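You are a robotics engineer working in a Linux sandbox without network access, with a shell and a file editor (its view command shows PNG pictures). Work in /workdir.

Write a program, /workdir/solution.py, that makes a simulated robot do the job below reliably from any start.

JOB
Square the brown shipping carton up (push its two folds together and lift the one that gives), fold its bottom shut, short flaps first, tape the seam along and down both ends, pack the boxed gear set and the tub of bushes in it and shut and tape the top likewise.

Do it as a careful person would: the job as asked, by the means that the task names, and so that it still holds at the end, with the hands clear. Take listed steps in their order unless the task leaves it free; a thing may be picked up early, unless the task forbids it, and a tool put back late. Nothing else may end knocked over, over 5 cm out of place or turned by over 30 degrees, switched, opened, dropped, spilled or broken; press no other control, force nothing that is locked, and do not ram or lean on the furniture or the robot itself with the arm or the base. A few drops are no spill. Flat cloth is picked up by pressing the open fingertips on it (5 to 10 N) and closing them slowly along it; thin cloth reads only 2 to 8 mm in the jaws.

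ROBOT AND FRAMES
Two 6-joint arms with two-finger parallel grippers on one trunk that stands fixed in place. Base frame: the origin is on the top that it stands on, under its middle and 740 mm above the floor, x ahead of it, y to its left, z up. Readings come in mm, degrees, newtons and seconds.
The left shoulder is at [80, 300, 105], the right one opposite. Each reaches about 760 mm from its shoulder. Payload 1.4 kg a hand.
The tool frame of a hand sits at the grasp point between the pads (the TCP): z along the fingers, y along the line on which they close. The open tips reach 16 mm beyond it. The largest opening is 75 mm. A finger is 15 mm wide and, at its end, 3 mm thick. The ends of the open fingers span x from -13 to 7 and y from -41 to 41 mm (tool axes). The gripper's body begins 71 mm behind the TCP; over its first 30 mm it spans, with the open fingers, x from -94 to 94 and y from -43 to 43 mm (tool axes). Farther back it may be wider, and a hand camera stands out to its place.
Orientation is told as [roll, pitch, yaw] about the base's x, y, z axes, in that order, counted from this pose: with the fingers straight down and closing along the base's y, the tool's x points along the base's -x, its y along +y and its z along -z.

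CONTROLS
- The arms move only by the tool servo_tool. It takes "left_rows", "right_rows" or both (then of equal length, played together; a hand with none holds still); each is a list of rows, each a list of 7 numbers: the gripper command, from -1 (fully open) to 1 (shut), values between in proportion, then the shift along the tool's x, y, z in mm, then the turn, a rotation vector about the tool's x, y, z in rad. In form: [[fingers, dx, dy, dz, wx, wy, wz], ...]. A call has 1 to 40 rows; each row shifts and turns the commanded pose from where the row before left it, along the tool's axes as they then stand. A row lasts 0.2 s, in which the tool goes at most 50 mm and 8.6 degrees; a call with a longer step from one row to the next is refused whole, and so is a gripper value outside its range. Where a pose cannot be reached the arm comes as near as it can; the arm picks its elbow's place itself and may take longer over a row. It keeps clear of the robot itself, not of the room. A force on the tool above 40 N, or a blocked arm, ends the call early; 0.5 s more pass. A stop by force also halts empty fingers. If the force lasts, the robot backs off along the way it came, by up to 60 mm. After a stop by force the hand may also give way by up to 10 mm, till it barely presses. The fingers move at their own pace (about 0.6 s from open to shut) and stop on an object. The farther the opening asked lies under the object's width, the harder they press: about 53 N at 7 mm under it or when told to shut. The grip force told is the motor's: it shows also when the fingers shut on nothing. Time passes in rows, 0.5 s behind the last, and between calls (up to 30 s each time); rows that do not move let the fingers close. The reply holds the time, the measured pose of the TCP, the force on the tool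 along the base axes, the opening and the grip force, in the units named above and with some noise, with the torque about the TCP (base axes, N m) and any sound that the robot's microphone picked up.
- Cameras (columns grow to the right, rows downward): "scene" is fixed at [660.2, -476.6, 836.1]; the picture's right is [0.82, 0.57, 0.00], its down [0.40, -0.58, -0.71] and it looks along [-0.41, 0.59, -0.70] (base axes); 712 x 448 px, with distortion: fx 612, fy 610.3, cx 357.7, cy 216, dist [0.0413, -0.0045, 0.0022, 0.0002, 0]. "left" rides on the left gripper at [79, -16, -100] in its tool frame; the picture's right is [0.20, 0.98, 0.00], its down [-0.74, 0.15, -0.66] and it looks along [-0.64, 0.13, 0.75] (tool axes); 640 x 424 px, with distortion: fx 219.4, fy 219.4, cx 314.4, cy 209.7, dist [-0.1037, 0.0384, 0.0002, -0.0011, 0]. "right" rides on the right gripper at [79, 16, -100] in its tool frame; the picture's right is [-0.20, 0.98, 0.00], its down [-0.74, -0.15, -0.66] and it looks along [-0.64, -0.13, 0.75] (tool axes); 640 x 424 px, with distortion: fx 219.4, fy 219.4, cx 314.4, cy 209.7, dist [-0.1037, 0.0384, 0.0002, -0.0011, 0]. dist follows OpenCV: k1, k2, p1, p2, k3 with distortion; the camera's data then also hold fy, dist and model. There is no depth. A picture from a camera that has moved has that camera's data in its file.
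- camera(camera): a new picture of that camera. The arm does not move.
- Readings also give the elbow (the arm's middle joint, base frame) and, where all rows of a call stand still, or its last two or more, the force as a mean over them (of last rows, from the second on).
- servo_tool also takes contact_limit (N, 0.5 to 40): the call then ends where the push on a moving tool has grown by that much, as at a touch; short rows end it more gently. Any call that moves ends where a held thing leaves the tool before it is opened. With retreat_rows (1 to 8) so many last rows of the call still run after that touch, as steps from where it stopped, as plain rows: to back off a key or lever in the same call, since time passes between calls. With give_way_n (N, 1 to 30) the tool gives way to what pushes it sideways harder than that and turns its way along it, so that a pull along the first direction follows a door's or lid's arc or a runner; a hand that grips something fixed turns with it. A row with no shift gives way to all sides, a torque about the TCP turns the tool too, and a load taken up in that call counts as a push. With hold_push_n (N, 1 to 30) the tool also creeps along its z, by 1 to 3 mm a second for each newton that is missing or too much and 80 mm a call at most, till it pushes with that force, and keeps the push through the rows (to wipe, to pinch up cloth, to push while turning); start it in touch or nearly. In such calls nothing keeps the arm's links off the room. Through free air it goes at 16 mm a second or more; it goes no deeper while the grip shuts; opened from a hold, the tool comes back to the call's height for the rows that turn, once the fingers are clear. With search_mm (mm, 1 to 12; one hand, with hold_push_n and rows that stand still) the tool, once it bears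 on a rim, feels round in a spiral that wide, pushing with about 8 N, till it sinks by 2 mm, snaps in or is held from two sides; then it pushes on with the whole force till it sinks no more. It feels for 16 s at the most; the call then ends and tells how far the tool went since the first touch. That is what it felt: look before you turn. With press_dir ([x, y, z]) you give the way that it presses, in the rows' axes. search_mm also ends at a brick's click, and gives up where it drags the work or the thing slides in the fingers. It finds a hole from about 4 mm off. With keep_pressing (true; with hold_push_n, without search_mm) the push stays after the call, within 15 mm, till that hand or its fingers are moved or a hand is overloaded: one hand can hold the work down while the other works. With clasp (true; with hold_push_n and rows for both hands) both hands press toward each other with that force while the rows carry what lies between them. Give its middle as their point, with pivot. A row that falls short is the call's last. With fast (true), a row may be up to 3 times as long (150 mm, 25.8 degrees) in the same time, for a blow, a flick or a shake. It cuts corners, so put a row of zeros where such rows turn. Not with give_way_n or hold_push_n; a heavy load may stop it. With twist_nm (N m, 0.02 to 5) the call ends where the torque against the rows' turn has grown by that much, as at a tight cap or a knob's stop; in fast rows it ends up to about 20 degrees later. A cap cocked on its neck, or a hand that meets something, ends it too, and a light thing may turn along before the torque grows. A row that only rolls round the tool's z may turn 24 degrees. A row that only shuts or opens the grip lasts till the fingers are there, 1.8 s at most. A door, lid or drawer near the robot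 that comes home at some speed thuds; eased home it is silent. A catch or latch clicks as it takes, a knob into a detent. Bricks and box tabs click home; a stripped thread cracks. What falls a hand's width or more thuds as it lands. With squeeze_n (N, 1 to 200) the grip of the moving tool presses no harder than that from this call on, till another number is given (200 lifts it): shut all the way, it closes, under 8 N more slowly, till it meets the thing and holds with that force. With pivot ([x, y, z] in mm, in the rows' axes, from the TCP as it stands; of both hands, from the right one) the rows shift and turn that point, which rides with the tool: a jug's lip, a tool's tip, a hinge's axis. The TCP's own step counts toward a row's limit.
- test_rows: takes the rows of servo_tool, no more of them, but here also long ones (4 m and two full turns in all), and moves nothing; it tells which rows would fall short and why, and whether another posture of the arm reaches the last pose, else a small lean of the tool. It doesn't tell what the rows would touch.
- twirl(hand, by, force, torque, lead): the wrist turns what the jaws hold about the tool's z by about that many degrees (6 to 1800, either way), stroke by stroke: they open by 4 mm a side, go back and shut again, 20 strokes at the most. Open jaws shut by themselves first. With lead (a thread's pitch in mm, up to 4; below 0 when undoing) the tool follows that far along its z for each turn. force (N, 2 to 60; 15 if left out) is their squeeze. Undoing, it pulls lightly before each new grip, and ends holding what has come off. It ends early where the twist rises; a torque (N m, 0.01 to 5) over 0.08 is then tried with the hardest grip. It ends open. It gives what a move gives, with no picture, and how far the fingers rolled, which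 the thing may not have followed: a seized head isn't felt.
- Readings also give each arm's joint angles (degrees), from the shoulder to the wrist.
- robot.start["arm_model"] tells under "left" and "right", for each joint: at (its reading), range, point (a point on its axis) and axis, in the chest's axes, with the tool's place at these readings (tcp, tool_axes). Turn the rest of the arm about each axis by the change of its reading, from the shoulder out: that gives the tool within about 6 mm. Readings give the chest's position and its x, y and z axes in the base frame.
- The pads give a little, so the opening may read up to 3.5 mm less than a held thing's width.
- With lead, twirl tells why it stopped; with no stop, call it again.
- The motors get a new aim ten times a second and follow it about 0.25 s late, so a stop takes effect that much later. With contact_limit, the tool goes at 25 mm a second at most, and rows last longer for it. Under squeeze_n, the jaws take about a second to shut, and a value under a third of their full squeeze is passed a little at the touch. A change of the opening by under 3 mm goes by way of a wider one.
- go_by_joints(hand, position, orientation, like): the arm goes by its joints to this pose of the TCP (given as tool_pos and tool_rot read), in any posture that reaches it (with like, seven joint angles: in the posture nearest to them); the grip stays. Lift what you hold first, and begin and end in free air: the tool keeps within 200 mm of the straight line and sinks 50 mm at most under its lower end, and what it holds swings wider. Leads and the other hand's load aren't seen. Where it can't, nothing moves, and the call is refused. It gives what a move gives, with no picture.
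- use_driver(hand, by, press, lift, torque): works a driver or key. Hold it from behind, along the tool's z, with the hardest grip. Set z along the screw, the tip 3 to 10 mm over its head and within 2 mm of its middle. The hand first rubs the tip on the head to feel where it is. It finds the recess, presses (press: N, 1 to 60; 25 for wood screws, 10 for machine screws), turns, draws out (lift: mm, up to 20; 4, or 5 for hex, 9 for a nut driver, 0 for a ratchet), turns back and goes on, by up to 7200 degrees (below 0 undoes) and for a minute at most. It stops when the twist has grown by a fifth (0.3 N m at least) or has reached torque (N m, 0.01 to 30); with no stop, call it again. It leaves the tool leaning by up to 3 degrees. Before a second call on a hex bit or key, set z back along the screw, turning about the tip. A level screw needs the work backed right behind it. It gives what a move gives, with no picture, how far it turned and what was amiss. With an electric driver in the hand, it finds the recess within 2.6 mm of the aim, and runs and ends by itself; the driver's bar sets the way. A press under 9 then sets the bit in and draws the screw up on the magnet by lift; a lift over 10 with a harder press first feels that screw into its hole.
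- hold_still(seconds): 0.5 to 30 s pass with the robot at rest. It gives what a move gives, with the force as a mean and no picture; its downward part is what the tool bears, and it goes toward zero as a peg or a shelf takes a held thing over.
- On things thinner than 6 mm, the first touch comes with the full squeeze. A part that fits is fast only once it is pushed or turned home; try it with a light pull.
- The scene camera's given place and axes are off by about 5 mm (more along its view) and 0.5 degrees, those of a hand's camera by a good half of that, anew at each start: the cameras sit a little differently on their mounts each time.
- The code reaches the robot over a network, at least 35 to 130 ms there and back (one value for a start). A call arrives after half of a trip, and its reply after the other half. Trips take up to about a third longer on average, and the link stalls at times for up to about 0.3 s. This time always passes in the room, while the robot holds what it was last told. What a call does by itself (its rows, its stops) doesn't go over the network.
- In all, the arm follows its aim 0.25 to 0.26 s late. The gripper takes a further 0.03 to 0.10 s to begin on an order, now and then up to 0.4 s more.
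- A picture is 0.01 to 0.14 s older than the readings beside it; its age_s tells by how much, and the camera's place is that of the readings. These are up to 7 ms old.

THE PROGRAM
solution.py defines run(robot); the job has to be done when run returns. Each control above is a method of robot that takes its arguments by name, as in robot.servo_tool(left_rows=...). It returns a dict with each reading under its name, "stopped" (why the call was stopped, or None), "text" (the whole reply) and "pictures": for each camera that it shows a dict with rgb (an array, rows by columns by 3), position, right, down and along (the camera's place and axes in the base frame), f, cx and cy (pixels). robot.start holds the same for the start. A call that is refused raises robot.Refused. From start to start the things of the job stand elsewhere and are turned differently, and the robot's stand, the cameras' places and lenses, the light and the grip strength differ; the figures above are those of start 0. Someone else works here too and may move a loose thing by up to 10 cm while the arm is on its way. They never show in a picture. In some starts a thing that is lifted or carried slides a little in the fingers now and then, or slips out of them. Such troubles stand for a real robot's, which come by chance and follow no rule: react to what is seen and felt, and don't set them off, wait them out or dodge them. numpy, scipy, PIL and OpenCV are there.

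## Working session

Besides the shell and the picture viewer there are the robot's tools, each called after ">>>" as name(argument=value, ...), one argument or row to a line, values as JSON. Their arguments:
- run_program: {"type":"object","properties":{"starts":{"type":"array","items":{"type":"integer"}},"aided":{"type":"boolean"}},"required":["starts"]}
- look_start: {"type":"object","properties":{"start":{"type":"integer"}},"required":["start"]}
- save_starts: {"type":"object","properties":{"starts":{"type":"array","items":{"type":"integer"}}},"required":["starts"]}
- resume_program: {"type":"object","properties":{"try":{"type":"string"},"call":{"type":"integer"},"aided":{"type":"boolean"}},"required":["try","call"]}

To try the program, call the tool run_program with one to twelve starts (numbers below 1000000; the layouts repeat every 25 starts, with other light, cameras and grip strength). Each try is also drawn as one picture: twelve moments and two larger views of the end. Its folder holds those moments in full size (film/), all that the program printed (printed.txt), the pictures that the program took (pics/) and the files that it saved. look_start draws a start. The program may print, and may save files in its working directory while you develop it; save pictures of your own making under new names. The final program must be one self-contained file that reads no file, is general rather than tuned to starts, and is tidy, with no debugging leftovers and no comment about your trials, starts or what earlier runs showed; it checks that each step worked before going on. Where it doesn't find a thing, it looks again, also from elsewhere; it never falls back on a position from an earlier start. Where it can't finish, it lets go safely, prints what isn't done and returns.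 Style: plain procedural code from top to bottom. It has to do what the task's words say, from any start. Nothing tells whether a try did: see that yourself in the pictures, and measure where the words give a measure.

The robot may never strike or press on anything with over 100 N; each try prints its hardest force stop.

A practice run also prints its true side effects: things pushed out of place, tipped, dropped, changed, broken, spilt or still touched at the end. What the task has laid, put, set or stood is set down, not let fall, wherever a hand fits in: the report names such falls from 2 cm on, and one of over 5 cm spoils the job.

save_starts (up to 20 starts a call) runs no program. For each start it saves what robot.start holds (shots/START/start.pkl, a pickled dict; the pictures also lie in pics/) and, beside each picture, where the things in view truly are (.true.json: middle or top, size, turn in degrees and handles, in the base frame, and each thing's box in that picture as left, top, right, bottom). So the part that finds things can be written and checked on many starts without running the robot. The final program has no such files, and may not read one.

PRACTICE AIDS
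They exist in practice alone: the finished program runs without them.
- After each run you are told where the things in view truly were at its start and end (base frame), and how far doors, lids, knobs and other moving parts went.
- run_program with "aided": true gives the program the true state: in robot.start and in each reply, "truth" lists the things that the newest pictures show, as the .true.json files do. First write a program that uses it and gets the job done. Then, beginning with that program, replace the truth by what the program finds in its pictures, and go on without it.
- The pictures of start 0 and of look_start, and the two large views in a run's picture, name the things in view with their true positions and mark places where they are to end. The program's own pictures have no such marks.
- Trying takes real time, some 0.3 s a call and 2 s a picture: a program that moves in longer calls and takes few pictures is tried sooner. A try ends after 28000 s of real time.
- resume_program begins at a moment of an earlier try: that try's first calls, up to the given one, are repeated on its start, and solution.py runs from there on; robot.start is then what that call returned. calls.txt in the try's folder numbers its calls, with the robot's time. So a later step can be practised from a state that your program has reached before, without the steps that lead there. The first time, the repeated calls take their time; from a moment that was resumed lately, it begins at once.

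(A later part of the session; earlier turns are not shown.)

```bash
cd /workdir && cat src/a_base.py src/b_see.py src/c_move.py src/d_plan.py
```

```text
from functools import partial

import cv2
import numpy as np
from scipy.ndimage import gaussian_filter
from scipy.spatial.transform import Rotation

HANDS = ("left", "right")
SIDE = {"left": 1.0, "right": -1.0}
OTHER = {"left": "right", "right": "left"}
EX, EY, EZ = np.eye(3)
DOWN = np.diag([-1.0, 1.0, -1.0])

S = {}  # the robot, its last readings and all that is known of the room


class Trouble(Exception):
    """A step could not be done."""


class NoWay(Trouble):
    """A pose cannot be reached; nothing has moved."""


# ---------------------------------------------------------------- frames

def unit(v):
    v = np.asarray(v, float)
    return v / np.linalg.norm(v, axis=-1, keepdims=True)


def wrap(deg):
    return (deg + 180.0) % 360.0 - 180.0


def sin(deg):
    return np.sin(np.radians(deg))


def cos(deg):
    return np.cos(np.radians(deg))


def atan2(y, x):
    return np.degrees(np.arctan2(y, x))


def rx(deg):
    c, s = cos(deg), sin(deg)
    return np.array([[1, 0, 0], [0, c, -s], [0, s, c]])


def ry(deg):
    c, s = cos(deg), sin(deg)
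    return np.array([[c, 0, s], [0, 1, 0], [-s, 0, c]])


def rz(deg):
    c, s = cos(deg), sin(deg)
    return np.array([[c, -s, 0], [s, c, 0], [0, 0, 1]])


def turn(vector):
    """Rotation matrix of a rotation vector in radians."""
    return cv2.Rodrigues(np.asarray(vector, float))[0]


def turn_vector(R):
    return Rotation.from_matrix(R).as_rotvec()


def frame(p=(0, 0, 0), R=None):
    T = np.eye(4)
    T[:3, 3] = p
    if R is not None:
        T[:3, :3] = R
    return T


def inv(T):
    return frame(-T[:3, :3].T @ T[:3, 3], T[:3, :3].T)


def at(T, points):
    """Points given in the frame T, told in its parent frame."""
    return np.asarray(points, float) @ T[:3, :3].T + T[:3, 3]


def between(A, B, t):
    R = A[:3, :3] @ turn(t * turn_vector(A[:3, :3].T @ B[:3, :3]))
    return frame(A[:3, 3] + t * (B[:3, 3] - A[:3, 3]), R)


def apart(A, B):
    """Distance (mm) and angle (degrees) between two poses."""
    c = (np.trace(A[:3, :3].T @ B[:3, :3]) - 1) / 2
    return np.linalg.norm(A[:3, 3] - B[:3, 3]), np.degrees(np.arccos(np.clip(c, -1, 1)))


def pointing(z, x):
    """Tool axes with the fingers along z and the camera's side toward x."""
    z = unit(z)
    y = unit(np.cross(z, x))
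    return np.column_stack([np.cross(y, z), y, z])


# ---------------------------------------------------------------- kinematics

UPPER, FORE, FORE_BEND, WRIST = 264.0, 252.2, 13.76, 74.0
TCP, TIP = np.array([44.0, 0.0, 166.3]), np.array([0.0, 0.0, 15.0])
Q_MIN = np.array([-148.0, -88.0, 2.0, -88.0, -88.0, -118.0])
Q_MAX = np.array([148.0, 118.0, 175.0, 88.0, 88.0, 118.0])


def foot(hand):
    return np.array([60.0, 300.0 * SIDE[hand], 105.0])


def chain(hand, q):
    """Tool pose, and a point and the axis of each joint."""
    R1 = rz(q[0])
    shoulder = foot(hand) + 20.0 * R1[:, 0]
    elbow = shoulder + UPPER * (R1 @ ry(q[1]))[:, 2]
    fore = elbow + FORE * (R1 @ ry(q[1] + q[2] - FORE_BEND))[:, 2]
    R4 = R1 @ ry(q[1] + q[2] + q[3])
    wrist = fore + WRIST * R4[:, 2]
    R = R4 @ rx(-q[4]) @ rz(q[5])
    points = np.array([foot(hand), shoulder, elbow, fore, wrist, wrist])
    axes = np.array([EZ, R1[:, 1], R1[:, 1], R1[:, 1], -R4[:, 0], R[:, 2]])
    return frame(wrist + R @ TCP, R), points, axes


def fk(hand, q):
    return chain(hand, q)[0]


def ik(hand, T):
    """Joint angles for a tool pose, and how many degrees the tightest joint has to spare."""
    R = T[:3, :3]
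    w = T[:3, 3] - R @ TCP - foot(hand)
    q1 = atan2(w[1], w[0])
    L = rz(-q1) @ R
    q5 = np.degrees(np.arcsin(np.clip(L[1, 2], -1, 1)))
    pitch = (atan2(L[0, 2], L[2, 2]) + 40.0) % 360.0 - 40.0
    M = rx(q5) @ ry(-pitch) @ L
    r = np.hypot(w[0], w[1]) - 20.0 - WRIST * sin(pitch)
    z = w[2] - WRIST * cos(pitch)
    c = (r * r + z * z - UPPER ** 2 - FORE ** 2) / (2 * UPPER * FORE)
    bend = np.degrees(np.arccos(np.clip(c, -1, 1)))
    q2 = atan2(r, z) - atan2(FORE * sin(bend), UPPER + FORE * cos(bend))
    q3 = bend + FORE_BEND
    q = np.array([q1, q2, q3, pitch - q2 - q3, q5, atan2(M[1, 0], M[0, 0])])
    spare = min((q - Q_MIN).min(), (Q_MAX - q).min(), bend - 10.0 - 100.0 * max(c - 1, 0))
    return q, spare


def joints(hand):
    a = S["now"][hand + "_joint angles"]
    s = SIDE[hand]
    return np.array([-s * a[0], a[1], a[3], a[4], s * (a[5] - 90.0), -s * a[6]])


def read_pose(hand):
    R = Rotation.from_euler("xyz", S["now"][hand + "_tool_rot"], degrees=True).as_matrix()
    return frame(S["now"][hand + "_tool_pos"], R @ DOWN)


# ---------------------------------------------------------------- shapes

FINGER_BALLS = np.array([[0, 1.5, 12, 4], [-3, 3, 0, 7], [-2, 6, -15, 9], [-16, 5, -13, 8], [-2, 10, -32, 12],
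                         [-24, 9, -30, 11], [-2, 13, -50, 14], [-26, 13, -50, 14], [-50, 13, -54, 13],
                         [-76, 13, -62, 13]])
PALM_BALLS = np.array([[-22, 22, -82, 24], [-22, -22, -82, 24], [-66, 22, -84, 26], [-66, -22, -84, 26],
                       [-44, 0, -112, 32], [-44, 0, -150, 31], [-44, 0, -180, 31], [-82, 0, -112, 21],
                       [10, -7, -115, 9], [35, -10, -115, 9], [58, -13, -112, 9], [82, -16, -108, 19]], float)


def hand_balls(hand, T, opening):
    """Balls (x, y, z, radius) that cover a hand, fingers first."""
    finger = FINGER_BALLS + [0, opening / 2, 0, 0]
    both = np.stack([finger, finger * [1, -1, 1, 1]], 1).reshape(-1, 4)
    balls = np.vstack([both, PALM_BALLS * [1, SIDE[hand], 1, 1]])
    return np.column_stack([at(T, balls[:, :3]), balls[:, 3]])


def arm_balls(hand, q, opening):
    """Balls that cover an arm, hand first."""
    T, p, a = chain(hand, q)
    back = rz(q[0]) @ ry(q[1] + q[2]) @ (-60.0 * EX)
    balls = [[*(p[4] + 62 * a[4]), 36], [*(p[3] + 25 * a[4] + 0.3 * (p[4] - p[3])), 36], [*p[3], 42]]
    balls += [[*(p[3] + t * (p[2] + back - p[3])), 35] for t in (0.2, 0.4, 0.6, 0.8)]
    balls += [[*(p[2] + 0.2 * back), 50]]
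    balls += [[*(p[2] + t * (p[1] - p[2])), 38] for t in (0.2, 0.4, 0.6, 0.8)]
    balls += [[*p[1], 45], [*(p[0] - 60 * EZ), 42], [*(p[0] + [0, 75, -70]), 48], [*(p[0] + [0, -75, -70]), 48]]
    return np.vstack([hand_balls(hand, T, opening), balls])


def block(T, low, high):
    """A box given by two corners in the frame T: its middle frame and half sizes."""
    low, high = np.asarray(low, float), np.asarray(high, float)
    return T @ frame((low + high) / 2), np.abs(high - low) / 2


def first_hit(origin, rays, blocks):
    """How far each ray goes till it meets one of the boxes, and which one."""
    best, which = np.full(len(rays), np.inf), np.full(len(rays), -1)
    for k, (T, half) in enumerate(blocks):
        o = T[:3, :3].T @ (origin - T[:3, 3])
        d = rays @ T[:3, :3] + 1e-12
        a, b = (-half - o) / d, (half - o) / d
        near, far = np.minimum(a, b).max(1), np.maximum(a, b).min(1)
        hit = (near < far) & (near > 0) & (near < best)
        best[hit], which[hit] = near[hit], k
    return best, which


def first_ball(origin, rays, balls):
    """How far each ray goes till it meets one of the balls, which count a little larger with distance."""
    c = balls[:, :3] - origin
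    along = rays @ c.T
    size = balls[:, 3] + np.minimum(12.0, 0.03 * np.linalg.norm(c, axis=1))
    hit = ((c * c).sum(1) - along ** 2 < size ** 2) & (along > 0)
    return np.where(hit, along - balls[:, 3], 1e4).min(1)


def drum(T, radius, low, high, count=8):
    """Boxes that together make an upright cylinder."""
    a = radius * (1 + cos(90 / count)) / 2
    b = a * np.tan(np.pi / 2 / count)
    return [block(T @ frame(R=rz(180 * k / count)), [-a, -b, low], [a, b, high]) for k in range(count)]


def lattice(xs, ys, zs):
    return np.stack(np.meshgrid(xs, ys, zs, indexing="ij"), -1).reshape(-1, 3).astype(float)


def ring(x, y, z, radius):
    angles = np.arange(0, 360, 22.5)
    return np.column_stack([x + radius * cos(angles), y + radius * sin(angles), np.full(len(angles), z)])


def border(a, b, z):
    """Points round a rectangle with these half sides."""
    return np.vstack([lattice(np.linspace(-a, a, 9), [-b, b], z), lattice([-a, a], np.linspace(-b, b, 7), z)])

# ---------------------------------------------------------------- where the arms truly are

STIFFNESS = np.radians([80.0, 80.0, 80.0, 10.0, 10.0, 10.0])  # N m a degree
DRAG = np.array([0.33, 0.22, 0.27, 0.85, 0.9, 0.8])  # degrees by which a moving joint without load trails
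MID_POSTURE = np.array([0.0, 0.0, 100.0, 70.0, 0.0, 0.0])


def nudge(x):
    """A small change of pose from three shifts (mm) and three turns (degrees)."""
    return frame(x[:3], turn(np.radians(x[3:6])))


def joint_torques(hand, q, force, point=(0, 0, 0), torque=(0, 0, 0)):
    """Torques in the joints from a force (base axes) at a point of the tool."""
    T, p, a = chain(hand, q)
    return ((np.cross(at(T, point) - p, force) / 1000.0 + torque) * a).sum(1)


def weight_torques(hand, q):
    T, p, a = chain(hand, q)
    middles = np.array([p[0], (p[1] + p[2]) / 2, (p[2] + p[3]) / 2, (p[3] + p[4]) / 2 + 40 * a[4], p[4],
                        at(T, [-40, 0, -95])])
    weights = np.triu(np.tile([0.0, 11.8, 9.8, 4.4, 3.4, 6.9], (6, 1)))
    lever = weights @ middles - weights.sum(1)[:, None] * p
    return (lever[:, 0] * a[:, 1] - lever[:, 1] * a[:, 0]) / 1000.0


def error_terms(hand, q, trailing=np.zeros(6)):
    """What the joints' errors grow with: nothing, load, play, the last move's way, and the angle."""
    g = weight_torques(hand, q)
    return np.array([np.ones(6), g, np.tanh(g / 0.03), np.tanh(3 * trailing),
                     sin(q - MID_POSTURE), cos(q - MID_POSTURE) - 1])


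def stand(hand, errors):
    return frame(foot(hand)) @ nudge(errors[6]) @ frame(-foot(hand))


def true_fk(hand, q, terms=None, errors=None):
    errors = S["errors"][hand] if errors is None else errors
    terms = error_terms(hand, q) if terms is None else terms
    return stand(hand, errors) @ fk(hand, q + (terms * errors[:6]).sum(0))


def true_ik(hand, T):
    errors = S["errors"][hand]
    q, spare = ik(hand, inv(stand(hand, errors)) @ T)
    q = q - (error_terms(hand, q) * errors[:6]).sum(0)
    return q, min(spare + 6.0, (q - Q_MIN).min(), (Q_MAX - q).min())


def tool(hand):
    q = joints(hand)
    return true_fk(hand, q, error_terms(hand, q, S["told"][hand] - q))


def aim(hand):
    return true_fk(hand, S["aim"][hand])


def opening(hand):
    return S["now"][hand + "_opening"]


# ---------------------------------------------------------------- moving

def take_over(hand):
    """Go on from the pose that is read, which the robot holds after a stop."""
    S["cmd"][hand] = read_pose(hand)
    S["told"][hand] = joints(hand)
    S["aim"][hand] = joints(hand)
    S["trim"][hand] = np.zeros(6)
    S["way"][hand] = np.zeros(6)
    S["push"][hand] = np.zeros(6)


def drag(hand, q):
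    return DRAG + 0.145 * np.abs(weight_torques(hand, q) + lead(hand, q, S["push"][hand]) * STIFFNESS)


def lead(hand, q, push):
    """Degrees by which the command must lead q to bear the load and to give the push."""
    weight, middle = S["load"][hand]
    torques = joint_torques(hand, q, weight * EZ, middle) + joint_torques(hand, q, push[:3], S["tip"][hand], push[3:])
    return torques / STIFFNESS - 0.03 * weight_torques(hand, q)


def send(told, **options):
    """Command lists of joint angles for one hand or both."""
    count = max(len(qs) for qs in told.values())
    last = {h: S["told"][h] for h in told}
    pose = {h: S["cmd"][h] for h in told}
    steps = []
    for k in range(count):
        goal = {h: np.clip(qs[min(k, len(qs) - 1)], Q_MIN + 2.5, Q_MAX - 2.5) for h, qs in told.items()}
        for parts in range(1, 60):
            qs = [{h: last[h] + (goal[h] - last[h]) * (i + 1) / parts for h in told} for i in range(parts)]
            poses = [{h: fk(h, q[h]) for h in told} for q in qs]
            far, angle = np.max([apart(a[h], b[h]) for a, b in zip([pose] + poses, poses) for h in told], axis=0)
            if far < 48 and angle < 8.3:
                break
        steps += zip(qs, poses)
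        last, pose = goal, poses[-1]
    for k in range(0, len(steps), 40):
        rows = {h + "_rows": [] for h in told}
        for q, T in steps[k:k + 40]:
            for h in told:
                D = inv(S["cmd"][h]) @ T[h]
                rows[h + "_rows"].append([1 - S["jaws"][h] / 37.5, *D[:3, 3].tolist(), *turn_vector(D[:3, :3]).tolist()])
                S["cmd"][h], S["told"][h] = T[h], q[h]
        S["now"] = S["robot"].servo_tool(**rows, **options)
        S["heard"] = S.get("heard", "") + "".join(line for line in S["now"]["text"].split("\n") if line.startswith("heard"))
        if S["now"]["stopped"] or "out of reach" in S["now"]["text"]:
            for h in told:
                take_over(h)
            raise Trouble("the robot stopped short (%s)" % (S["now"]["stopped"] or "out of reach"))


def follow(paths, pushes=None, **options):
    """Take the hands through lists of joint angles, leading them for friction, load and push."""
    told = {}
    for h, path in paths.items():
        wanted = np.asarray((pushes or {}).get(h, S["push"][h]), float)
        wanted = np.pad(wanted, [(0, 0)] * (wanted.ndim - 1) + [(0, 6 - wanted.shape[-1])])
        if wanted.ndim == 1:
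            wanted = np.linspace(S["push"][h], wanted, len(path) + 1)[1:]
        told[h] = []
        for q, push in zip(path, wanted):
            S["way"][h] = np.clip(S["way"][h] + (q - S["aim"][h]) / 0.3, -1, 1)
            S["aim"][h], S["push"][h] = q, push
            told[h].append(q + drag(h, q) * S["way"][h] + S["trim"][h] + lead(h, q, push))
    send(told, **options)


def through(paths, pushes=None, **options):
    """Take the hands through lists of tool poses."""
    solved = {h: [true_ik(h, T) for T in path] for h, path in paths.items()}
    if min(spare for path in solved.values() for _, spare in path) < -4:
        raise NoWay("a pose is out of reach")
    follow({h: [q for q, _ in path] for h, path in solved.items()}, pushes, **options)


def straight(goals, step=25.0, pushes=None, least=1, **options):
    """Move the tools in straight lines, by so many mm a row."""
    start = {h: aim(h) for h in goals}
    far, angle = np.max([apart(start[h], T) for h, T in goals.items()], axis=0)
    n = int(max(least, np.ceil(far / step), np.ceil(angle / min(7.0, step / 2))))
    through({h: [between(start[h], T, (i + 1) / n) for i in range(n)] for h, T in goals.items()}, pushes, **options)


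def settle(*hands, within=1.5, tries=3):
    """Trim the commands till free hands rest where they are aimed."""
    for _ in range(tries):
        off = [h for h in hands if apart(fk(h, joints(h)) @ frame(S["tip"][h]), fk(h, S["aim"][h]) @ frame(S["tip"][h]))[0] > within]
        if not off:
            return
        for h in off:
            miss = S["aim"][h] - joints(h)
            way = np.where(np.abs(miss) > 0.12, np.sign(miss), S["way"][h])
            S["trim"][h] += np.clip(miss, -3, 3) * np.where(way * S["way"][h] > 0.9, 0.9, 0.3)
            S["way"][h] = way
        follow({h: [S["aim"][h]] for h in off})


def jaws(widths, **options):
    """Open or shut the fingers to these widths."""
    S["jaws"].update(widths)
    send({h: [S["told"][h]] * 2 for h in widths}, **options)


def wait(seconds):
    S["now"] = S["robot"].hold_still(seconds=seconds)


def felt_torques(hand):
    """Torques in the joints from what the hand pushes on, beyond its load and the friction."""
    q = joints(hand)
    return (S["told"][hand] - q - lead(hand, q, np.zeros(6)) - drag(hand, q) * S["way"][hand]) * STIFFNESS


def felt_push(hand):
    """The force with which the hand's working point pushes."""
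    q = joints(hand)
    J = np.column_stack([joint_torques(hand, q, e, S["tip"][hand]) for e in np.eye(3)])
    doubt = drag(hand, q) * STIFFNESS
    A = J / doubt[:, None]
    return np.linalg.solve(A.T @ A + 0.01 * np.eye(3), A.T @ (felt_torques(hand) / doubt))


def begin(robot):
    S.update(robot=robot, now=robot.start)
    for name in ("cmd", "told", "aim", "trim", "way", "push", "jaws", "load", "tip", "errors", "held", "things", "tint", "eyes", "holds"):
        S[name] = {}
    for h in HANDS:
        take_over(h)
        S["jaws"][h], S["load"][h], S["tip"][h] = 75.0, (0.0, np.zeros(3)), np.zeros(3)
        S["errors"][h], S["held"][h], S["holds"][h] = np.zeros((8, 6)), np.zeros((0, 4)), None
    S["errors"]["scene"] = np.zeros(6)


def anchor(hand):
    """Make the robot's commanded pose a known one."""
    T = S["cmd"][hand]
    angles = Rotation.from_matrix(T[:3, :3] @ DOWN).as_euler("xyz", degrees=True)
    S["now"] = S["robot"].go_by_joints(hand=hand, position=T[:3, 3].tolist(), orientation=angles.tolist())


# ---------------------------------------------------------------- keeping clear

POLE = drum(np.eye(4), 26, 0, 900, 4) + drum(np.eye(4), 45, 0, 90, 4) + [block(np.eye(4), [-70, -70, 600], [70, 70, 1200])]
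HAND_BALLS = 2 * len(FINGER_BALLS) + len(PALM_BALLS)
FOREARM, UPPER_ARM, FIXED = -13, -9, -5  # where these parts begin among an arm's balls
RANDOM = np.random.default_rng(0)


def ball_gap(a, b):
    return (np.linalg.norm(a[:, None, :3] - b[None, :, :3], axis=2) - a[:, None, 3] - b[None, :, 3]).min()


def block_gaps(balls, blocks):
    """For each ball, its distance from the nearest of the boxes."""
    T, half = np.array([b[0] for b in blocks]), np.array([b[1] for b in blocks])
    d = np.abs((balls[None, :, :3] - T[:, None, :3, 3]) @ T[:, :3, :3]) - half[:, None]
    return (np.linalg.norm(np.maximum(d, 0), axis=2) + np.minimum(d.max(2), 0)).min(0) - balls[:, 3]


def body(hand, q, width=None):
    """Balls where an arm truly is, and those of what it holds."""
    errors = S["errors"][hand]
    q, base = q + errors[0], stand(hand, errors)
    balls = arm_balls(hand, q, max(S["jaws"][hand], opening(hand)) if width is None else width)
    balls[:, :3] = at(base, balls[:, :3])
    held = S["held"][hand].copy()
    if len(held):
        held[:, :3] = at(base @ fk(hand, q), held[:, :3])
    return balls, held


def own_gap(balls):
    """How far a hand keeps from its own arm."""
    return min(ball_gap(balls[:HAND_BALLS + 2], balls[UPPER_ARM:]), ball_gap(balls[HAND_BALLS - 2:HAND_BALLS], balls[FOREARM:UPPER_ARM]))


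def room(hand, ignore=(), other=None, width=None):
    """A function that tells how many mm an arm at given joint angles keeps from everything."""
    blocks = POLE + [b for name, thing in S["things"].items() if name not in ignore for b in thing]
    mate = np.vstack(body(OTHER[hand], S["aim"][OTHER[hand]] if other is None else other))
    skip = 8 if "table" in ignore else 0

    def gap(q):
        balls, held = body(hand, q, width)
        moving = np.vstack([balls[:FIXED], held])
        low = balls[skip:FIXED] if skip else moving
        return min(block_gaps(moving, blocks).min(), (low[:, 2] - low[:, 3]).min(), own_gap(balls),
                   ball_gap(held, balls[FOREARM:]) if len(held) else 1e3,
                   1e3 if "arm" in ignore else ball_gap(moving, mate))

    return gap


def route(hand, start, goal, gap, margin):
    """Joint angles to pass on a free way from start to goal."""
    ends = [(q, gap(q)) for q in (start, goal)]

    def free(a, b):
        t, span = 0.0, np.abs(b - a) @ [8.0, 8.0, 8.0, 5.0, 4.0, 3.0] + 1e-6
        while t < 1:
            q = a + t * (b - a)
            need = min([margin] + [g - 3 + 0.5 * np.abs(q - end).max() for end, g in ends])
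            spare = gap(q) - need
            if spare < 0 or np.abs(ik(hand, fk(hand, q))[0] - q).max() > 1:
                return False
            t += max(spare, 15.0) / span
        return True

    if free(start, goal):
        return [start, goal]
    low = np.array([min(start[0], goal[0]) - 35, -55, 50, -60, -65, -112])
    high = np.array([max(start[0], goal[0]) + 35, 45, 155, 84, 65, 112])
    trees = [[(start, -1)], [(goal, -1)]]
    for k in range(1500):
        tree, facing = trees[k % 2], trees[1 - k % 2]
        target = np.clip(RANDOM.uniform(low, high), Q_MIN + 4, Q_MAX - 4)
        i = int(np.argmin([np.linalg.norm(q - target) for q, _ in tree]))
        new = tree[i][0] + (target - tree[i][0]) * min(1.0, RANDOM.uniform(10, 50) / np.linalg.norm(target - tree[i][0]))
        if not free(new, tree[i][0]):
            continue
        tree.append((new, i))
        j = int(np.argmin([np.linalg.norm(q - new) for q, _ in facing]))
        if free(new, facing[j][0]):
            halves = []
            for nodes, n in ((tree, len(tree) - 1), (facing, j)):
                halves.append([])
                while n >= 0:
                    halves[-1].append(nodes[n][0])
                    n = nodes[n][1]
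            way = halves[k % 2][::-1] + halves[1 - k % 2]
            for _ in range(25):
                a, b = np.sort(RANDOM.uniform(0, len(way) - 1, 2))
                qa, qb = (way[int(t)] + t % 1 * (way[int(t) + 1] - way[int(t)]) for t in (a, b))
                if int(a) < int(b) and free(qa, qb):
                    way = way[:int(a) + 1] + [qa, qb] + way[int(b) + 1:]
            return way
    raise NoWay("the %s arm finds no free way" % hand)


def travel(hand, goal, ignore=(), margin=22.0, pace=1.0):
    """Take a hand through free air to a pose or to joint angles."""
    if np.ndim(goal) == 2:
        goal, spare = true_ik(hand, goal)
        if spare < -3:
            raise NoWay("a pose is out of the %s arm's reach" % hand)
    if np.abs(joints(hand) - S["aim"][hand]).max() > 3.5:
        say('ANCHOR', hand, joints(hand) - S["aim"][hand])  #D
        anchor(hand)
    way = route(hand, S["aim"][hand], goal, room(hand, ignore), margin)
    fine = np.vstack([np.linspace(a, b, int(np.abs(b - a).max() / 3) + 2) for a, b in zip(way, way[1:])])
    poses = [fk(hand, q) for q in fine]
    costs = np.array([apart(a, b) for a, b in zip(poses, poses[1:])]) / [36.0, 7.0]
    rows = np.r_[0, np.cumsum(np.maximum(costs.max(1), np.abs(np.diff(fine, axis=0)).max(1) / 7.0) + 1e-9)] / pace
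    steps = np.r_[0.45, np.ones(int(rows[-1])), 0.45, 0.15]
    marks = np.cumsum(steps) / steps.sum() * rows[-1]
    S["trim"][hand], S["push"][hand] = np.zeros(6), np.zeros(6)
    follow({hand: np.column_stack([np.interp(marks, rows, column) for column in fine.T])})


def lean(azimuth, tilt, roll):
    """Tool axes: the fingers tilt from straight down toward an azimuth; without roll the camera is on top."""
    return rz(azimuth) @ ry(-tilt) @ rz(180 + roll) @ DOWN


def tip_at(point, R):
    return frame(point, R) @ frame(-TIP)


def ease(hand, T, shapes, width=0.0, mate=None):
    """How well a pose at work suits an arm: the least of its clearances, in mm."""
    q, spare = true_ik(hand, T)
    balls, _ = body(hand, q, width)
    others = POLE + [b for name, thing in S["things"].items() if name != "carton" for b in thing]
    gaps = [2.0 * spare - 8, block_gaps(balls[:FIXED], others).min(), (balls[8:FIXED, 2] - balls[8:FIXED, 3]).min() + 8,
            own_gap(balls) - 4]
    if shapes:
        gaps.append(block_gaps(balls[10:FIXED], shapes).min() + 8)
    if mate is not None:
        gaps.append(ball_gap(balls[:FIXED], mate) + 4)
    return np.array(gaps)


def touching(point, R, way):
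    """The pose in which the fingertips, moving that way, just meet a face at the point."""
    corners = np.array([[x, y, 16.0] for x in (-12, 7) for y in (-3, 3)]) - TIP
    corners = corners @ R.T
    share = np.exp((corners @ way - (corners @ way).max()) / 1.5)
    return tip_at(point - share @ corners / share.sum(), R)


def easiest(hand, choices, path, shapes, width=0.0, mates=None, enough=20.0):
    """The first choice whose path(choice) suits the arm well among the shapes at each pose, or else the best."""
    best = (-np.inf, None)
    for choice in choices:
        poses = path(choice)
        score = min(2.0 * ik(hand, T)[1] for T in poses)
        for T, near, mate in zip(poses, shapes, mates or [None] * len(poses)):
            if score > best[0]:
                score = min(score, ease(hand, T, near, width, mate).min())
        if score > best[0]:
            best = (score, choice)
        if score > enough:
            break
    say('easiest', hand, round(best[0]), np.array(best[1]))  #D
    return best[1]


def leans(azimuths, tilts, rolls):
    """All blends of these angles, those that stand early in the lists first."""
    ranked = sorted(np.ndindex(len(azimuths), len(tilts), len(rolls)), key=sum)
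    return [(azimuths[i], tilts[j], rolls[k]) for i, j, k in ranked]
```

```bash
cd /workdir && cat src/e_things.py src/f_look.py
```

```text
# ---------------------------------------------------------------- the things of the job

LONG, WIDE, HIGH, CARD, FLAP = 210.0, 150.0, 96.0, 4.0, 75.0
FLAT = 2.0  # the angle between the walls of the flat carton
ON_SIDE = rx(90)
GOODS = {"gear set": (104.0, 54.0, 36.0), "tub": (55.0, 55.0, 38.0)}
ROLLER, ROLLER_RADIUS = np.array([141.0, -49.0, 29.0]), 12.0
GUN_GRIP = frame([-58, -17, 20], pointing(-EZ, EX))
GUN_BALLS = np.array([[141, -49, 16, 14], [141, -49, 42, 14], [115, -25, 14, 16], [115, -25, 44, 16], [90, -15, 29, 30],
                      [58, 8, 29, 37], [33, 33, 29, 37], [8, 8, 29, 37], [33, -17, 29, 37], [-25, -17, 15, 25],
                      [-110, -17, 29, 20], [-140, -17, 29, 20]], float)


def carton(T, angle, flaps=None):
    """A carton's state. Its frame is at its middle, x along the seam and z toward flaps 0 to 3."""
    return {"T": T, "angle": float(angle), "flaps": np.zeros(8) if flaps is None else np.array(flaps, float)}


def wall_frames(box):
    """The middles of the walls' inner faces (short, short, long, long), each with y pointing inward."""
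    T, a = box["T"], box["angle"]
    across = WIDE / 2 * np.array([cos(a), sin(a), 0])
    return [T @ frame(-LONG / 2 * EX, rz(a - 180)), T @ frame(LONG / 2 * EX, rz(a)),
            T @ frame(-across), T @ frame(across, rz(180))]


def flap_frame(box, k, angle=None):
    """A flap's frame on its crease: z toward its free edge, y toward its inner side."""
    upright = frame(R=np.eye(3) if k < 4 else ry(180))
    crease = HIGH / 2 - (CARD if k % 4 < 2 else 0)
    return wall_frames(box)[k % 4] @ upright @ frame(crease * EZ, rx(-(box["flaps"][k] if angle is None else angle)))


def carton_blocks(box):
    """Four walls and eight flaps."""
    halves = [WIDE / 2, WIDE / 2, LONG / 2, LONG / 2]
    tops = [HIGH / 2 - CARD] * 2 + [HIGH / 2] * 2
    walls = [block(W, [-w, -CARD, -h], [w, 0, h]) for W, w, h in zip(wall_frames(box), halves, tops)]
    return walls + [block(flap_frame(box, k), [3 - halves[k % 4], -CARD, 0], [halves[k % 4] - 3, 0, FLAP])
                    for k in range(8)]


def lying(fold, angle):
    """The carton on its side; fold is a frame on the table at the fold that stays down."""
    return carton(fold @ frame([(LONG + WIDE * cos(angle)) / 2, 0, CARD + WIDE / 2 * sin(angle)], ON_SIDE), angle)


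def moved(box, T):
    return carton(T, box["angle"], box["flaps"])


def spun(box):
    """The same carton, told in a frame that is turned half round its z."""
    return carton(box["T"] @ frame(R=rz(180)), box["angle"], box["flaps"][[1, 0, 3, 2, 5, 4, 7, 6]])


def upended(box):
    """The same carton, told in a frame that is turned half round its x."""
    return carton(box["T"] @ frame(R=rx(180)), 180 - box["angle"], box["flaps"][[4, 5, 7, 6, 0, 1, 3, 2]])


def yaw_of(T):
    return atan2(T[1, 0], T[0, 0])


def spot(x, y, yaw, z=0.0):
    return frame([x, y, z], rz(yaw))


def note_carton(box):
    S["box"], S["things"]["carton"] = box, carton_blocks(box)
    return box


# ---------------------------------------------------------------- pictures

# Bounds on log red/blue, on greenness and on log brightness, all counted from the table top's.
COLOURS = {"table": ((-0.21, 0.19), (-0.1, 0.1), (-9, 9)), "card": ((0.78, 1.45), (-0.16, 0.13), (-9, 9)),
           "white": ((0.26, 0.6), (-0.14, 0.04), (0.3, 9)), "red": ((1.0, 9), (-9, -0.22), (-9, 9)),
           "orange": ((1.3, 9), (-0.3, 9), (-9, 9)), "blue": ((-9, -0.24), (-9, 0.05), (-9, 9)),
           "pale": ((-9, 0.3), (-9, 0.05), (0.24, 9)), "warm": ((0.22, 9), (-9, 9), (-9, 9))}
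COARSE = 4  # pixels a cell in the map of what hides the view


def camera_frame(picture):
    R = np.column_stack([picture["right"], picture["down"], picture["along"]])
    u, _, vt = np.linalg.svd(R)
    return frame(picture["position"], u @ vt)


def project(view, points):
    """Pixels of points; those outside the lens's field land far outside the picture."""
    X = at(inv(view["T"]), points)
    z = np.maximum(X[..., 2], 1e-3)
    x, y = X[..., 0] / z, X[..., 1] / z
    k1, k2, p1, p2, k3 = view["dist"]
    r2 = np.minimum(x * x + y * y, 4.5)
    s = 1 + r2 * (k1 + r2 * (k2 + r2 * k3))
    x, y = np.clip(x, -9, 9), np.clip(y, -9, 9)
    u = view["f"] * (x * s + 2 * p1 * x * y + p2 * (r2 + 2 * x * x)) + view["cx"]
    v = view["fy"] * (y * s + p1 * (r2 + 2 * y * y) + 2 * p2 * x * y) + view["cy"]
    return np.stack([u, v], -1)


def sample(image, uv):
    """Values of an image at pixels given in an array of any shape."""
    flat = np.asarray(uv, np.float32).reshape(-1, 2)
    grid = np.resize(flat, (len(flat) // 1000 + 1, 1000, 2))
    out = cv2.remap(image, grid, None, cv2.INTER_LINEAR, borderMode=cv2.BORDER_REPLICATE)
    return out.reshape(-1, *image.shape[2:])[:len(flat)].reshape(*np.shape(uv)[:-1], *image.shape[2:])


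def coarse_rays(view):
    """Rays through every few pixels, in the camera's axes."""
    h, w = view["rgb"].shape[:2]
    uv = np.dstack(np.meshgrid(np.arange(0.0, w, COARSE), np.arange(0.0, h, COARSE)))
    K = np.array([[view["f"], 0, view["cx"]], [0, view["fy"], view["cy"]], [0, 0, 1]])
    xy = cv2.undistortPoints(uv.reshape(-1, 1, 2), K, np.array(view["dist"], float)).reshape(uv.shape)
    return unit(np.dstack([xy, np.ones(uv.shape[:2])]))


def place(view):
    """Work out where the camera truly was, and what the robot itself hides from it."""
    camera = view["camera"]
    if camera in HANDS:
        q = view["joints"][camera]
        view["T"] = true_fk(camera, q, view["terms"]) @ inv(fk(camera, q)) @ view["given"] @ nudge(S["errors"][camera][7])
    else:
        view["T"] = view["given"] @ nudge(S["errors"][camera])
    eye = view["T"][:3, 3]
    balls = np.vstack([body(h, view["joints"][h], view["widths"][h])[0] for h in HANDS])
    balls = balls[np.linalg.norm(balls[:, :3] - eye, axis=1) > 80]
    rays = view["rays"].reshape(-1, 3) @ view["T"][:3, :3].T
    depth = np.minimum(first_ball(eye, rays, balls), first_hit(eye, rays, POLE)[0])
    view["depth"] = cv2.erode(depth.reshape(view["rays"].shape[:2]).astype(np.float32), np.ones((2, 2)))


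def new_view(camera, picture):
    view = {"fy": picture["f"], "dist": np.zeros(5), **picture, "camera": camera, "given": camera_frame(picture),
            "joints": {h: joints(h) for h in HANDS}, "widths": {h: opening(h) for h in HANDS}}
    if camera in HANDS:
        view["terms"] = error_terms(camera, joints(camera), S["told"][camera] - joints(camera))
    view["rays"] = coarse_rays(view)
    place(view)
    rgb = np.asarray(view["rgb"], np.float32)
    sharp, logs = cv2.GaussianBlur(rgb, (0, 0), 0.7), np.log(cv2.GaussianBlur(rgb, (0, 0), 1.1) + 5)
    view["warmth"], view["light"] = sharp[..., 0] - sharp[..., 2], np.log(sharp.mean(2) + 12)
    view["colour"] = np.dstack([logs[..., 0] - logs[..., 2], 1.5 * (logs[..., 1] - logs.mean(2)), logs.mean(2)])
    return view


def take(*cameras):
    views = []
    for camera in cameras:
        S["now"] = {**S["now"], **S["robot"].camera(camera=camera)}
        views.append(new_view(camera, S["now"]["pictures"][camera]))
        log(camera)  #D
    return views


def balance(views):
    """Learn the table top's colour in each camera: the bluest large share of what lies between the arms."""
    points = lattice(np.arange(60, 300, 8), np.arange(-560, 560, 8), 0)
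    for camera in {view["camera"] for view in views}:
        found = np.vstack([sample(v["colour"], project(v, points[seen(v, points)])) for v in views if v["camera"] == camera])
        tint = np.array([np.percentile(found[:, 0], 12), 0.0]) if len(found) > 30 else np.array([-0.4, 0.06])
        for _ in range(3 if len(found) > 30 else 0):
            tint = np.median(found[np.abs(found[:, 0] - tint[0]) < 0.15, :2], axis=0)
        S["tint"][camera] = tint
    for view in views:
        view.pop("kinds", None)


def likeness(view, kinds):
    """For each pixel, from 0 to 1, how well its colour suits one of these kinds."""
    def band(values, bounds, soft):
        return np.clip(np.minimum(values - bounds[0], bounds[1] - values) / soft + 0.5, 0, 1)

    known = view.setdefault("kinds", {})
    if kinds not in known:
        a, b = (view["colour"][..., k] - np.float32(S["tint"][view["camera"]][k]) for k in (0, 1))
        light, table = view["colour"][..., 2], np.abs(a) < 0.15
        light = light - np.median(light[table] if table.mean() > 0.02 else light)
        known[kinds] = np.max([band(a, A, 0.08) * band(b, B, 0.05) * band(light, L, 0.2)
                               for A, B, L in map(COLOURS.get, kinds.split())], axis=0)
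    return known[kinds]


def seen(view, points, uv=None):
    """Which points lie in the picture and not behind the robot."""
    uv = project(view, points) if uv is None else uv
    h, w = view["rgb"].shape[:2]
    inside = (uv[..., 0] > 3) & (uv[..., 0] < w - 4) & (uv[..., 1] > 3) & (uv[..., 1] < h - 4)
    return inside & (np.linalg.norm(points - view["T"][:3, 3], axis=-1) < sample(view["depth"], np.ceil(uv / COARSE)))


def shaded(views, blocks):
    """The views, with these boxes hiding what lies behind them."""
    out = []
    for view in views:
        reach = first_hit(view["T"][:3, 3], view["rays"].reshape(-1, 3) @ view["T"][:3, :3].T, blocks)[0]
        view.setdefault("kinds", {})
        out.append({**view, "depth": np.minimum(view["depth"], reach.reshape(view["depth"].shape).astype(np.float32))})
    return out


# ---------------------------------------------------------------- finding shapes in pictures

def evidence(views, kinds, points):
    """From -1 to 1, how far the views agree that the points show these colours; 0 where none sees them."""
    total, weight = 0.0, 0.03
    for view in views:
        uv = project(view, points)
        sees = seen(view, points, uv) * np.minimum(1.4 * view["f"] / np.linalg.norm(points - view["T"][:3, 3], axis=-1), 1) ** 2
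        total, weight = total + sees * (2 * sample(likeness(view, kinds), uv) - 1), weight + sees
    return total / weight


def match(views, parts, T):
    return sum(weight * evidence(views, kinds, at(T, points)).mean() for kinds, weight, points in parts)


def locate(views, parts, middle, span, yaws, cell=6.0):
    """The place on the table at which the parts (colours, weight, points) suit the views best."""
    pad = int(max(np.hypot(*points[:, :2].T).max() for _, _, points in parts) / cell) + 2
    xs, ys = (m + cell * np.arange(-int(s / cell) - pad, int(s / cell) + pad + 1) for m, s in zip(middle, span))
    scores = np.zeros((len(yaws), len(xs) - 2 * pad, len(ys) - 2 * pad), np.float32)
    for kinds, weight, points in parts:
        levels = np.round(points[:, 2] / cell)
        for level in np.unique(levels):
            here = points[levels == level]
            plane = evidence(views, kinds, lattice(xs, ys, here[:, 2].mean())).reshape(len(xs), len(ys))
            plane = (plane * weight / len(points)).astype(np.float32)
            for score, yaw in zip(scores, yaws):
                for i, j in np.round((here @ rz(yaw).T)[:, :2] / cell).astype(int) + pad:
                    score += plane[i:i + score.shape[0], j:j + score.shape[1]]
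    k, i, j = np.unravel_index(gaussian_filter(scores, 0.6, mode="nearest").argmax(), scores.shape)
    return spot(xs[i + pad], ys[j + pad], yaws[k])


def contours(view, blocks, inner):
    """Points on the boxes' outlines, their boxes, their ways outward, and whether nothing lies behind them."""
    eye, rows = view["T"][:3, 3], []
    for k, (T, half) in enumerate(blocks):
        local = at(inv(T), eye)
        for a, b, c in ((0, 1, 2), (1, 2, 0), (2, 0, 1)):
            n = int(half[a] / 4)
            for sb, sc in ((1, 1), (1, -1), (-1, 1), (-1, -1)):
                if n and (sb * local[b] > half[b]) != (sc * local[c] > half[c]):
                    corner = sb * half[b] * T[:3, b] + sc * half[c] * T[:3, c]
                    out = unit(np.cross(T[:3, 3] + corner - eye, T[:3, a]))
                    points = T[:3, 3] + corner + np.outer((np.arange(n) * 2 + 1 - n) / n * half[a], T[:3, a])
                    rows.append(np.hstack([points, np.tile([k, *(out * np.sign(out @ corner)), *T[:3, a]], (n, 1))]))
    rows = np.vstack(rows)
    rows = rows[seen(view, rows[:, :3])]
    points, out, far = rows[:, :3], rows[:, 4:7], np.linalg.norm(rows[:, :3] - eye, axis=1)
    beyond = np.min([first_hit(eye, unit(points + out * gap - eye), blocks)[0]
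                     for gap in (0.05, np.maximum(8, 5 * far / view["f"])[:, None])], axis=0)
    keep = (beyond > far + 12 if inner else np.isinf(beyond)) & seen(view, points + 5 * out)
    return points[keep], rows[keep, 3].astype(int), out[keep], rows[keep, 7:], np.isinf(beyond[keep])


def edges(view, blocks, kinds, reach, inner=False):
    """Seek the boxes' outlines within reach pixels.

    Gives the points whose edges are found, their boxes, their misses in pixels,
    how each miss grows as its point moves, and how many points were tried.
    """
    points, owner, out, along, outer = contours(view, blocks, inner)
    uv = project(view, points)
    normal = unit(project(view, points + along) - uv + 1e-9)[:, ::-1] * [-1, 1]
    normal *= np.sign(((project(view, points + out) - uv) * normal).sum(1))[:, None]
    steps = np.arange(-2 * int(reach) - 8, 2 * int(reach) + 9) / 2
    line, steps = uv[:, None] + steps[:, None] * normal[:, None], steps[6:-6]
    suits, warmth, light = (sample(image, line) for image in (likeness(view, kinds), view["warmth"], view["light"]))
    slope = np.where(outer[:, None], np.abs(warmth[:, 5:-7] - warmth[:, 7:-5]) / 4, np.abs(light[:, 5:-7] - light[:, 7:-5]) / 0.04)
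    score = slope * suits[:, :-12] * np.where(outer[:, None], 1 - suits[:, 12:], suits[:, 12:])
    best = (score * (1 - 0.5 * np.abs(steps) / reach)).argmax(1)
    share = slope ** 2 * (np.abs(steps - steps[best, None]) <= 2) + 1e-9
    growth = np.column_stack([((project(view, points + 0.1 * e) - uv) * normal).sum(1) * 10 for e in np.eye(3)])
    found = score.max(1) > 1
    return points[found], owner[found], -(share @ steps / share.sum(1))[found], growth[found], len(points)


def robust_step(J, misses, x, doubt, scale):
    """The change of x that best undoes the misses, heeding stray ones little and keeping x within its doubt."""
    step = np.zeros(len(x))
    for widen in (4, 2, 1, 1, 1):
        weight = 0.1 / ((widen * scale) ** 2 + (misses + J @ step) ** 2)
        step = -np.linalg.solve((J.T * weight) @ J + np.diag(doubt ** -2.0), (J.T * weight) @ misses + x / doubt ** 2)
    return step


def fit(views, shape, kinds, doubt, reaches=(14, 9, 6, 4), inner=False):
    """The x at which the boxes shape(x) lie on the edges in the views, and the share of their outlines that does."""
    x, doubt = np.zeros(len(doubt)), np.array(doubt, float)
    for reach in reaches:
        blocks = shape(x)
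        moves = np.array([[B @ inv(A) - np.eye(4) for (A, _), (B, _) in zip(blocks, shape(x + 0.1 * e))] for e in np.eye(len(x))])
        J, misses, scales, tried = [], [], [], 0
        for view in views:
            pixels = max(3.0, reach * view["f"] / np.linalg.norm(view["T"][:3, 3] - blocks[0][0][:3, 3]))
            points, owner, miss, growth, count = edges(view, blocks, kinds, pixels, inner and reach < 10)
            J.append(10 * np.einsum("ni,xnij,nj->nx", growth, moves[:, owner, :3], np.column_stack([points, np.ones(len(points))])))
            misses, scales, tried = np.r_[misses, miss], np.r_[scales, np.full(len(miss), pixels / 4)], tried + count
        step = robust_step(np.vstack(J), misses, x, doubt, scales)
        x = x + step
    return x, (np.abs(misses + np.vstack(J) @ step) < 2.5 * scales).sum() / (tried + 5)


# ---------------------------------------------------------------- measuring the robot's own errors

JOINT_DOUBT = np.array([[2, 2, 2, 2, 2, 4], [0.2] * 3 + [0.8] * 3, [0.4] * 6, [0.3] * 6, [0.7] * 6, [0.7] * 6,
                        [2, 2, 2, 0.5, 0.5, 0.5], [3, 3, 3, 0.4, 0.4, 0.4]])


def hinges(points, axes):
    """How the room moves (shift, turn) with a degree round each of these axes."""
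    return np.radians(np.hstack([np.cross(points, axes), axes]))


def nudges(T):
    """How the room moves (shift, turn) with each part of a nudge of this frame."""
    return np.vstack([np.hstack([T[:3, :3].T, np.zeros((3, 3))]), hinges(T[:3, 3], T[:3, :3].T)])


def calibrate(views, box):
    """Fit the errors of the joints and the cameras to the flat carton's outline in all views.

    Gives the carton and, for each camera, the share of the outline that fits.
    """
    doubt = np.r_[JOINT_DOUBT.ravel(), JOINT_DOUBT.ravel(), 5, 5, 10, 0.5, 0.5, 0.5, 50, 50, 10]
    x, base, shares = np.zeros(len(doubt)), spot(*box["T"][:2, 3], 0), {}
    for degrees in (8, 7, 5, 3.5, 2, 1.2, 0.8, 0.8):
        S["errors"].update(left=x[:48].reshape(8, 6), right=x[48:96].reshape(8, 6), scene=x[96:102])
        flat = moved(box, base @ spot(*x[102:]) @ inv(base) @ box["T"])
        rows, misses, scales, shares = [], [], [], {}
        for view in views:
            place(view)
            camera, pixels = view["camera"], 3.8 * degrees
            points, _, miss, growth, count = edges(view, carton_blocks(flat), "card", pixels)
            moves = np.zeros((len(x), 6))
            moves[102:] = nudges(frame(flat["T"][:3, 3]))[[0, 1, 5]]
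            if camera in HANDS:
                turns = view["terms"][:, :, None] * hinges(*chain(camera, view["joints"][camera])[1:])
                k = 48 * HANDS.index(camera)
                moves[k:k + 48] = -np.vstack([turns.reshape(36, 6), nudges(frame(foot(camera))), nudges(view["T"])])
            else:
                moves[96:102] = -nudges(view["T"])
            rows.append(np.hstack([growth, np.cross(points, growth)]) @ moves.T)
            misses, scales = np.r_[misses, miss], np.r_[scales, np.full(len(miss), pixels / 6)]
            shares.setdefault(camera, []).append(((np.abs(miss) < 1.2).sum() + 3) / (count + 3))
        x = x + robust_step(np.vstack(rows), misses, x, doubt, scales)
    say('cal', np.median(np.abs(misses)).round(2), {c: (np.array(s) * 100).astype(int) for c, s in shares.items()})  #D
    return flat, min(np.mean(shares[h]) for h in HANDS)
```

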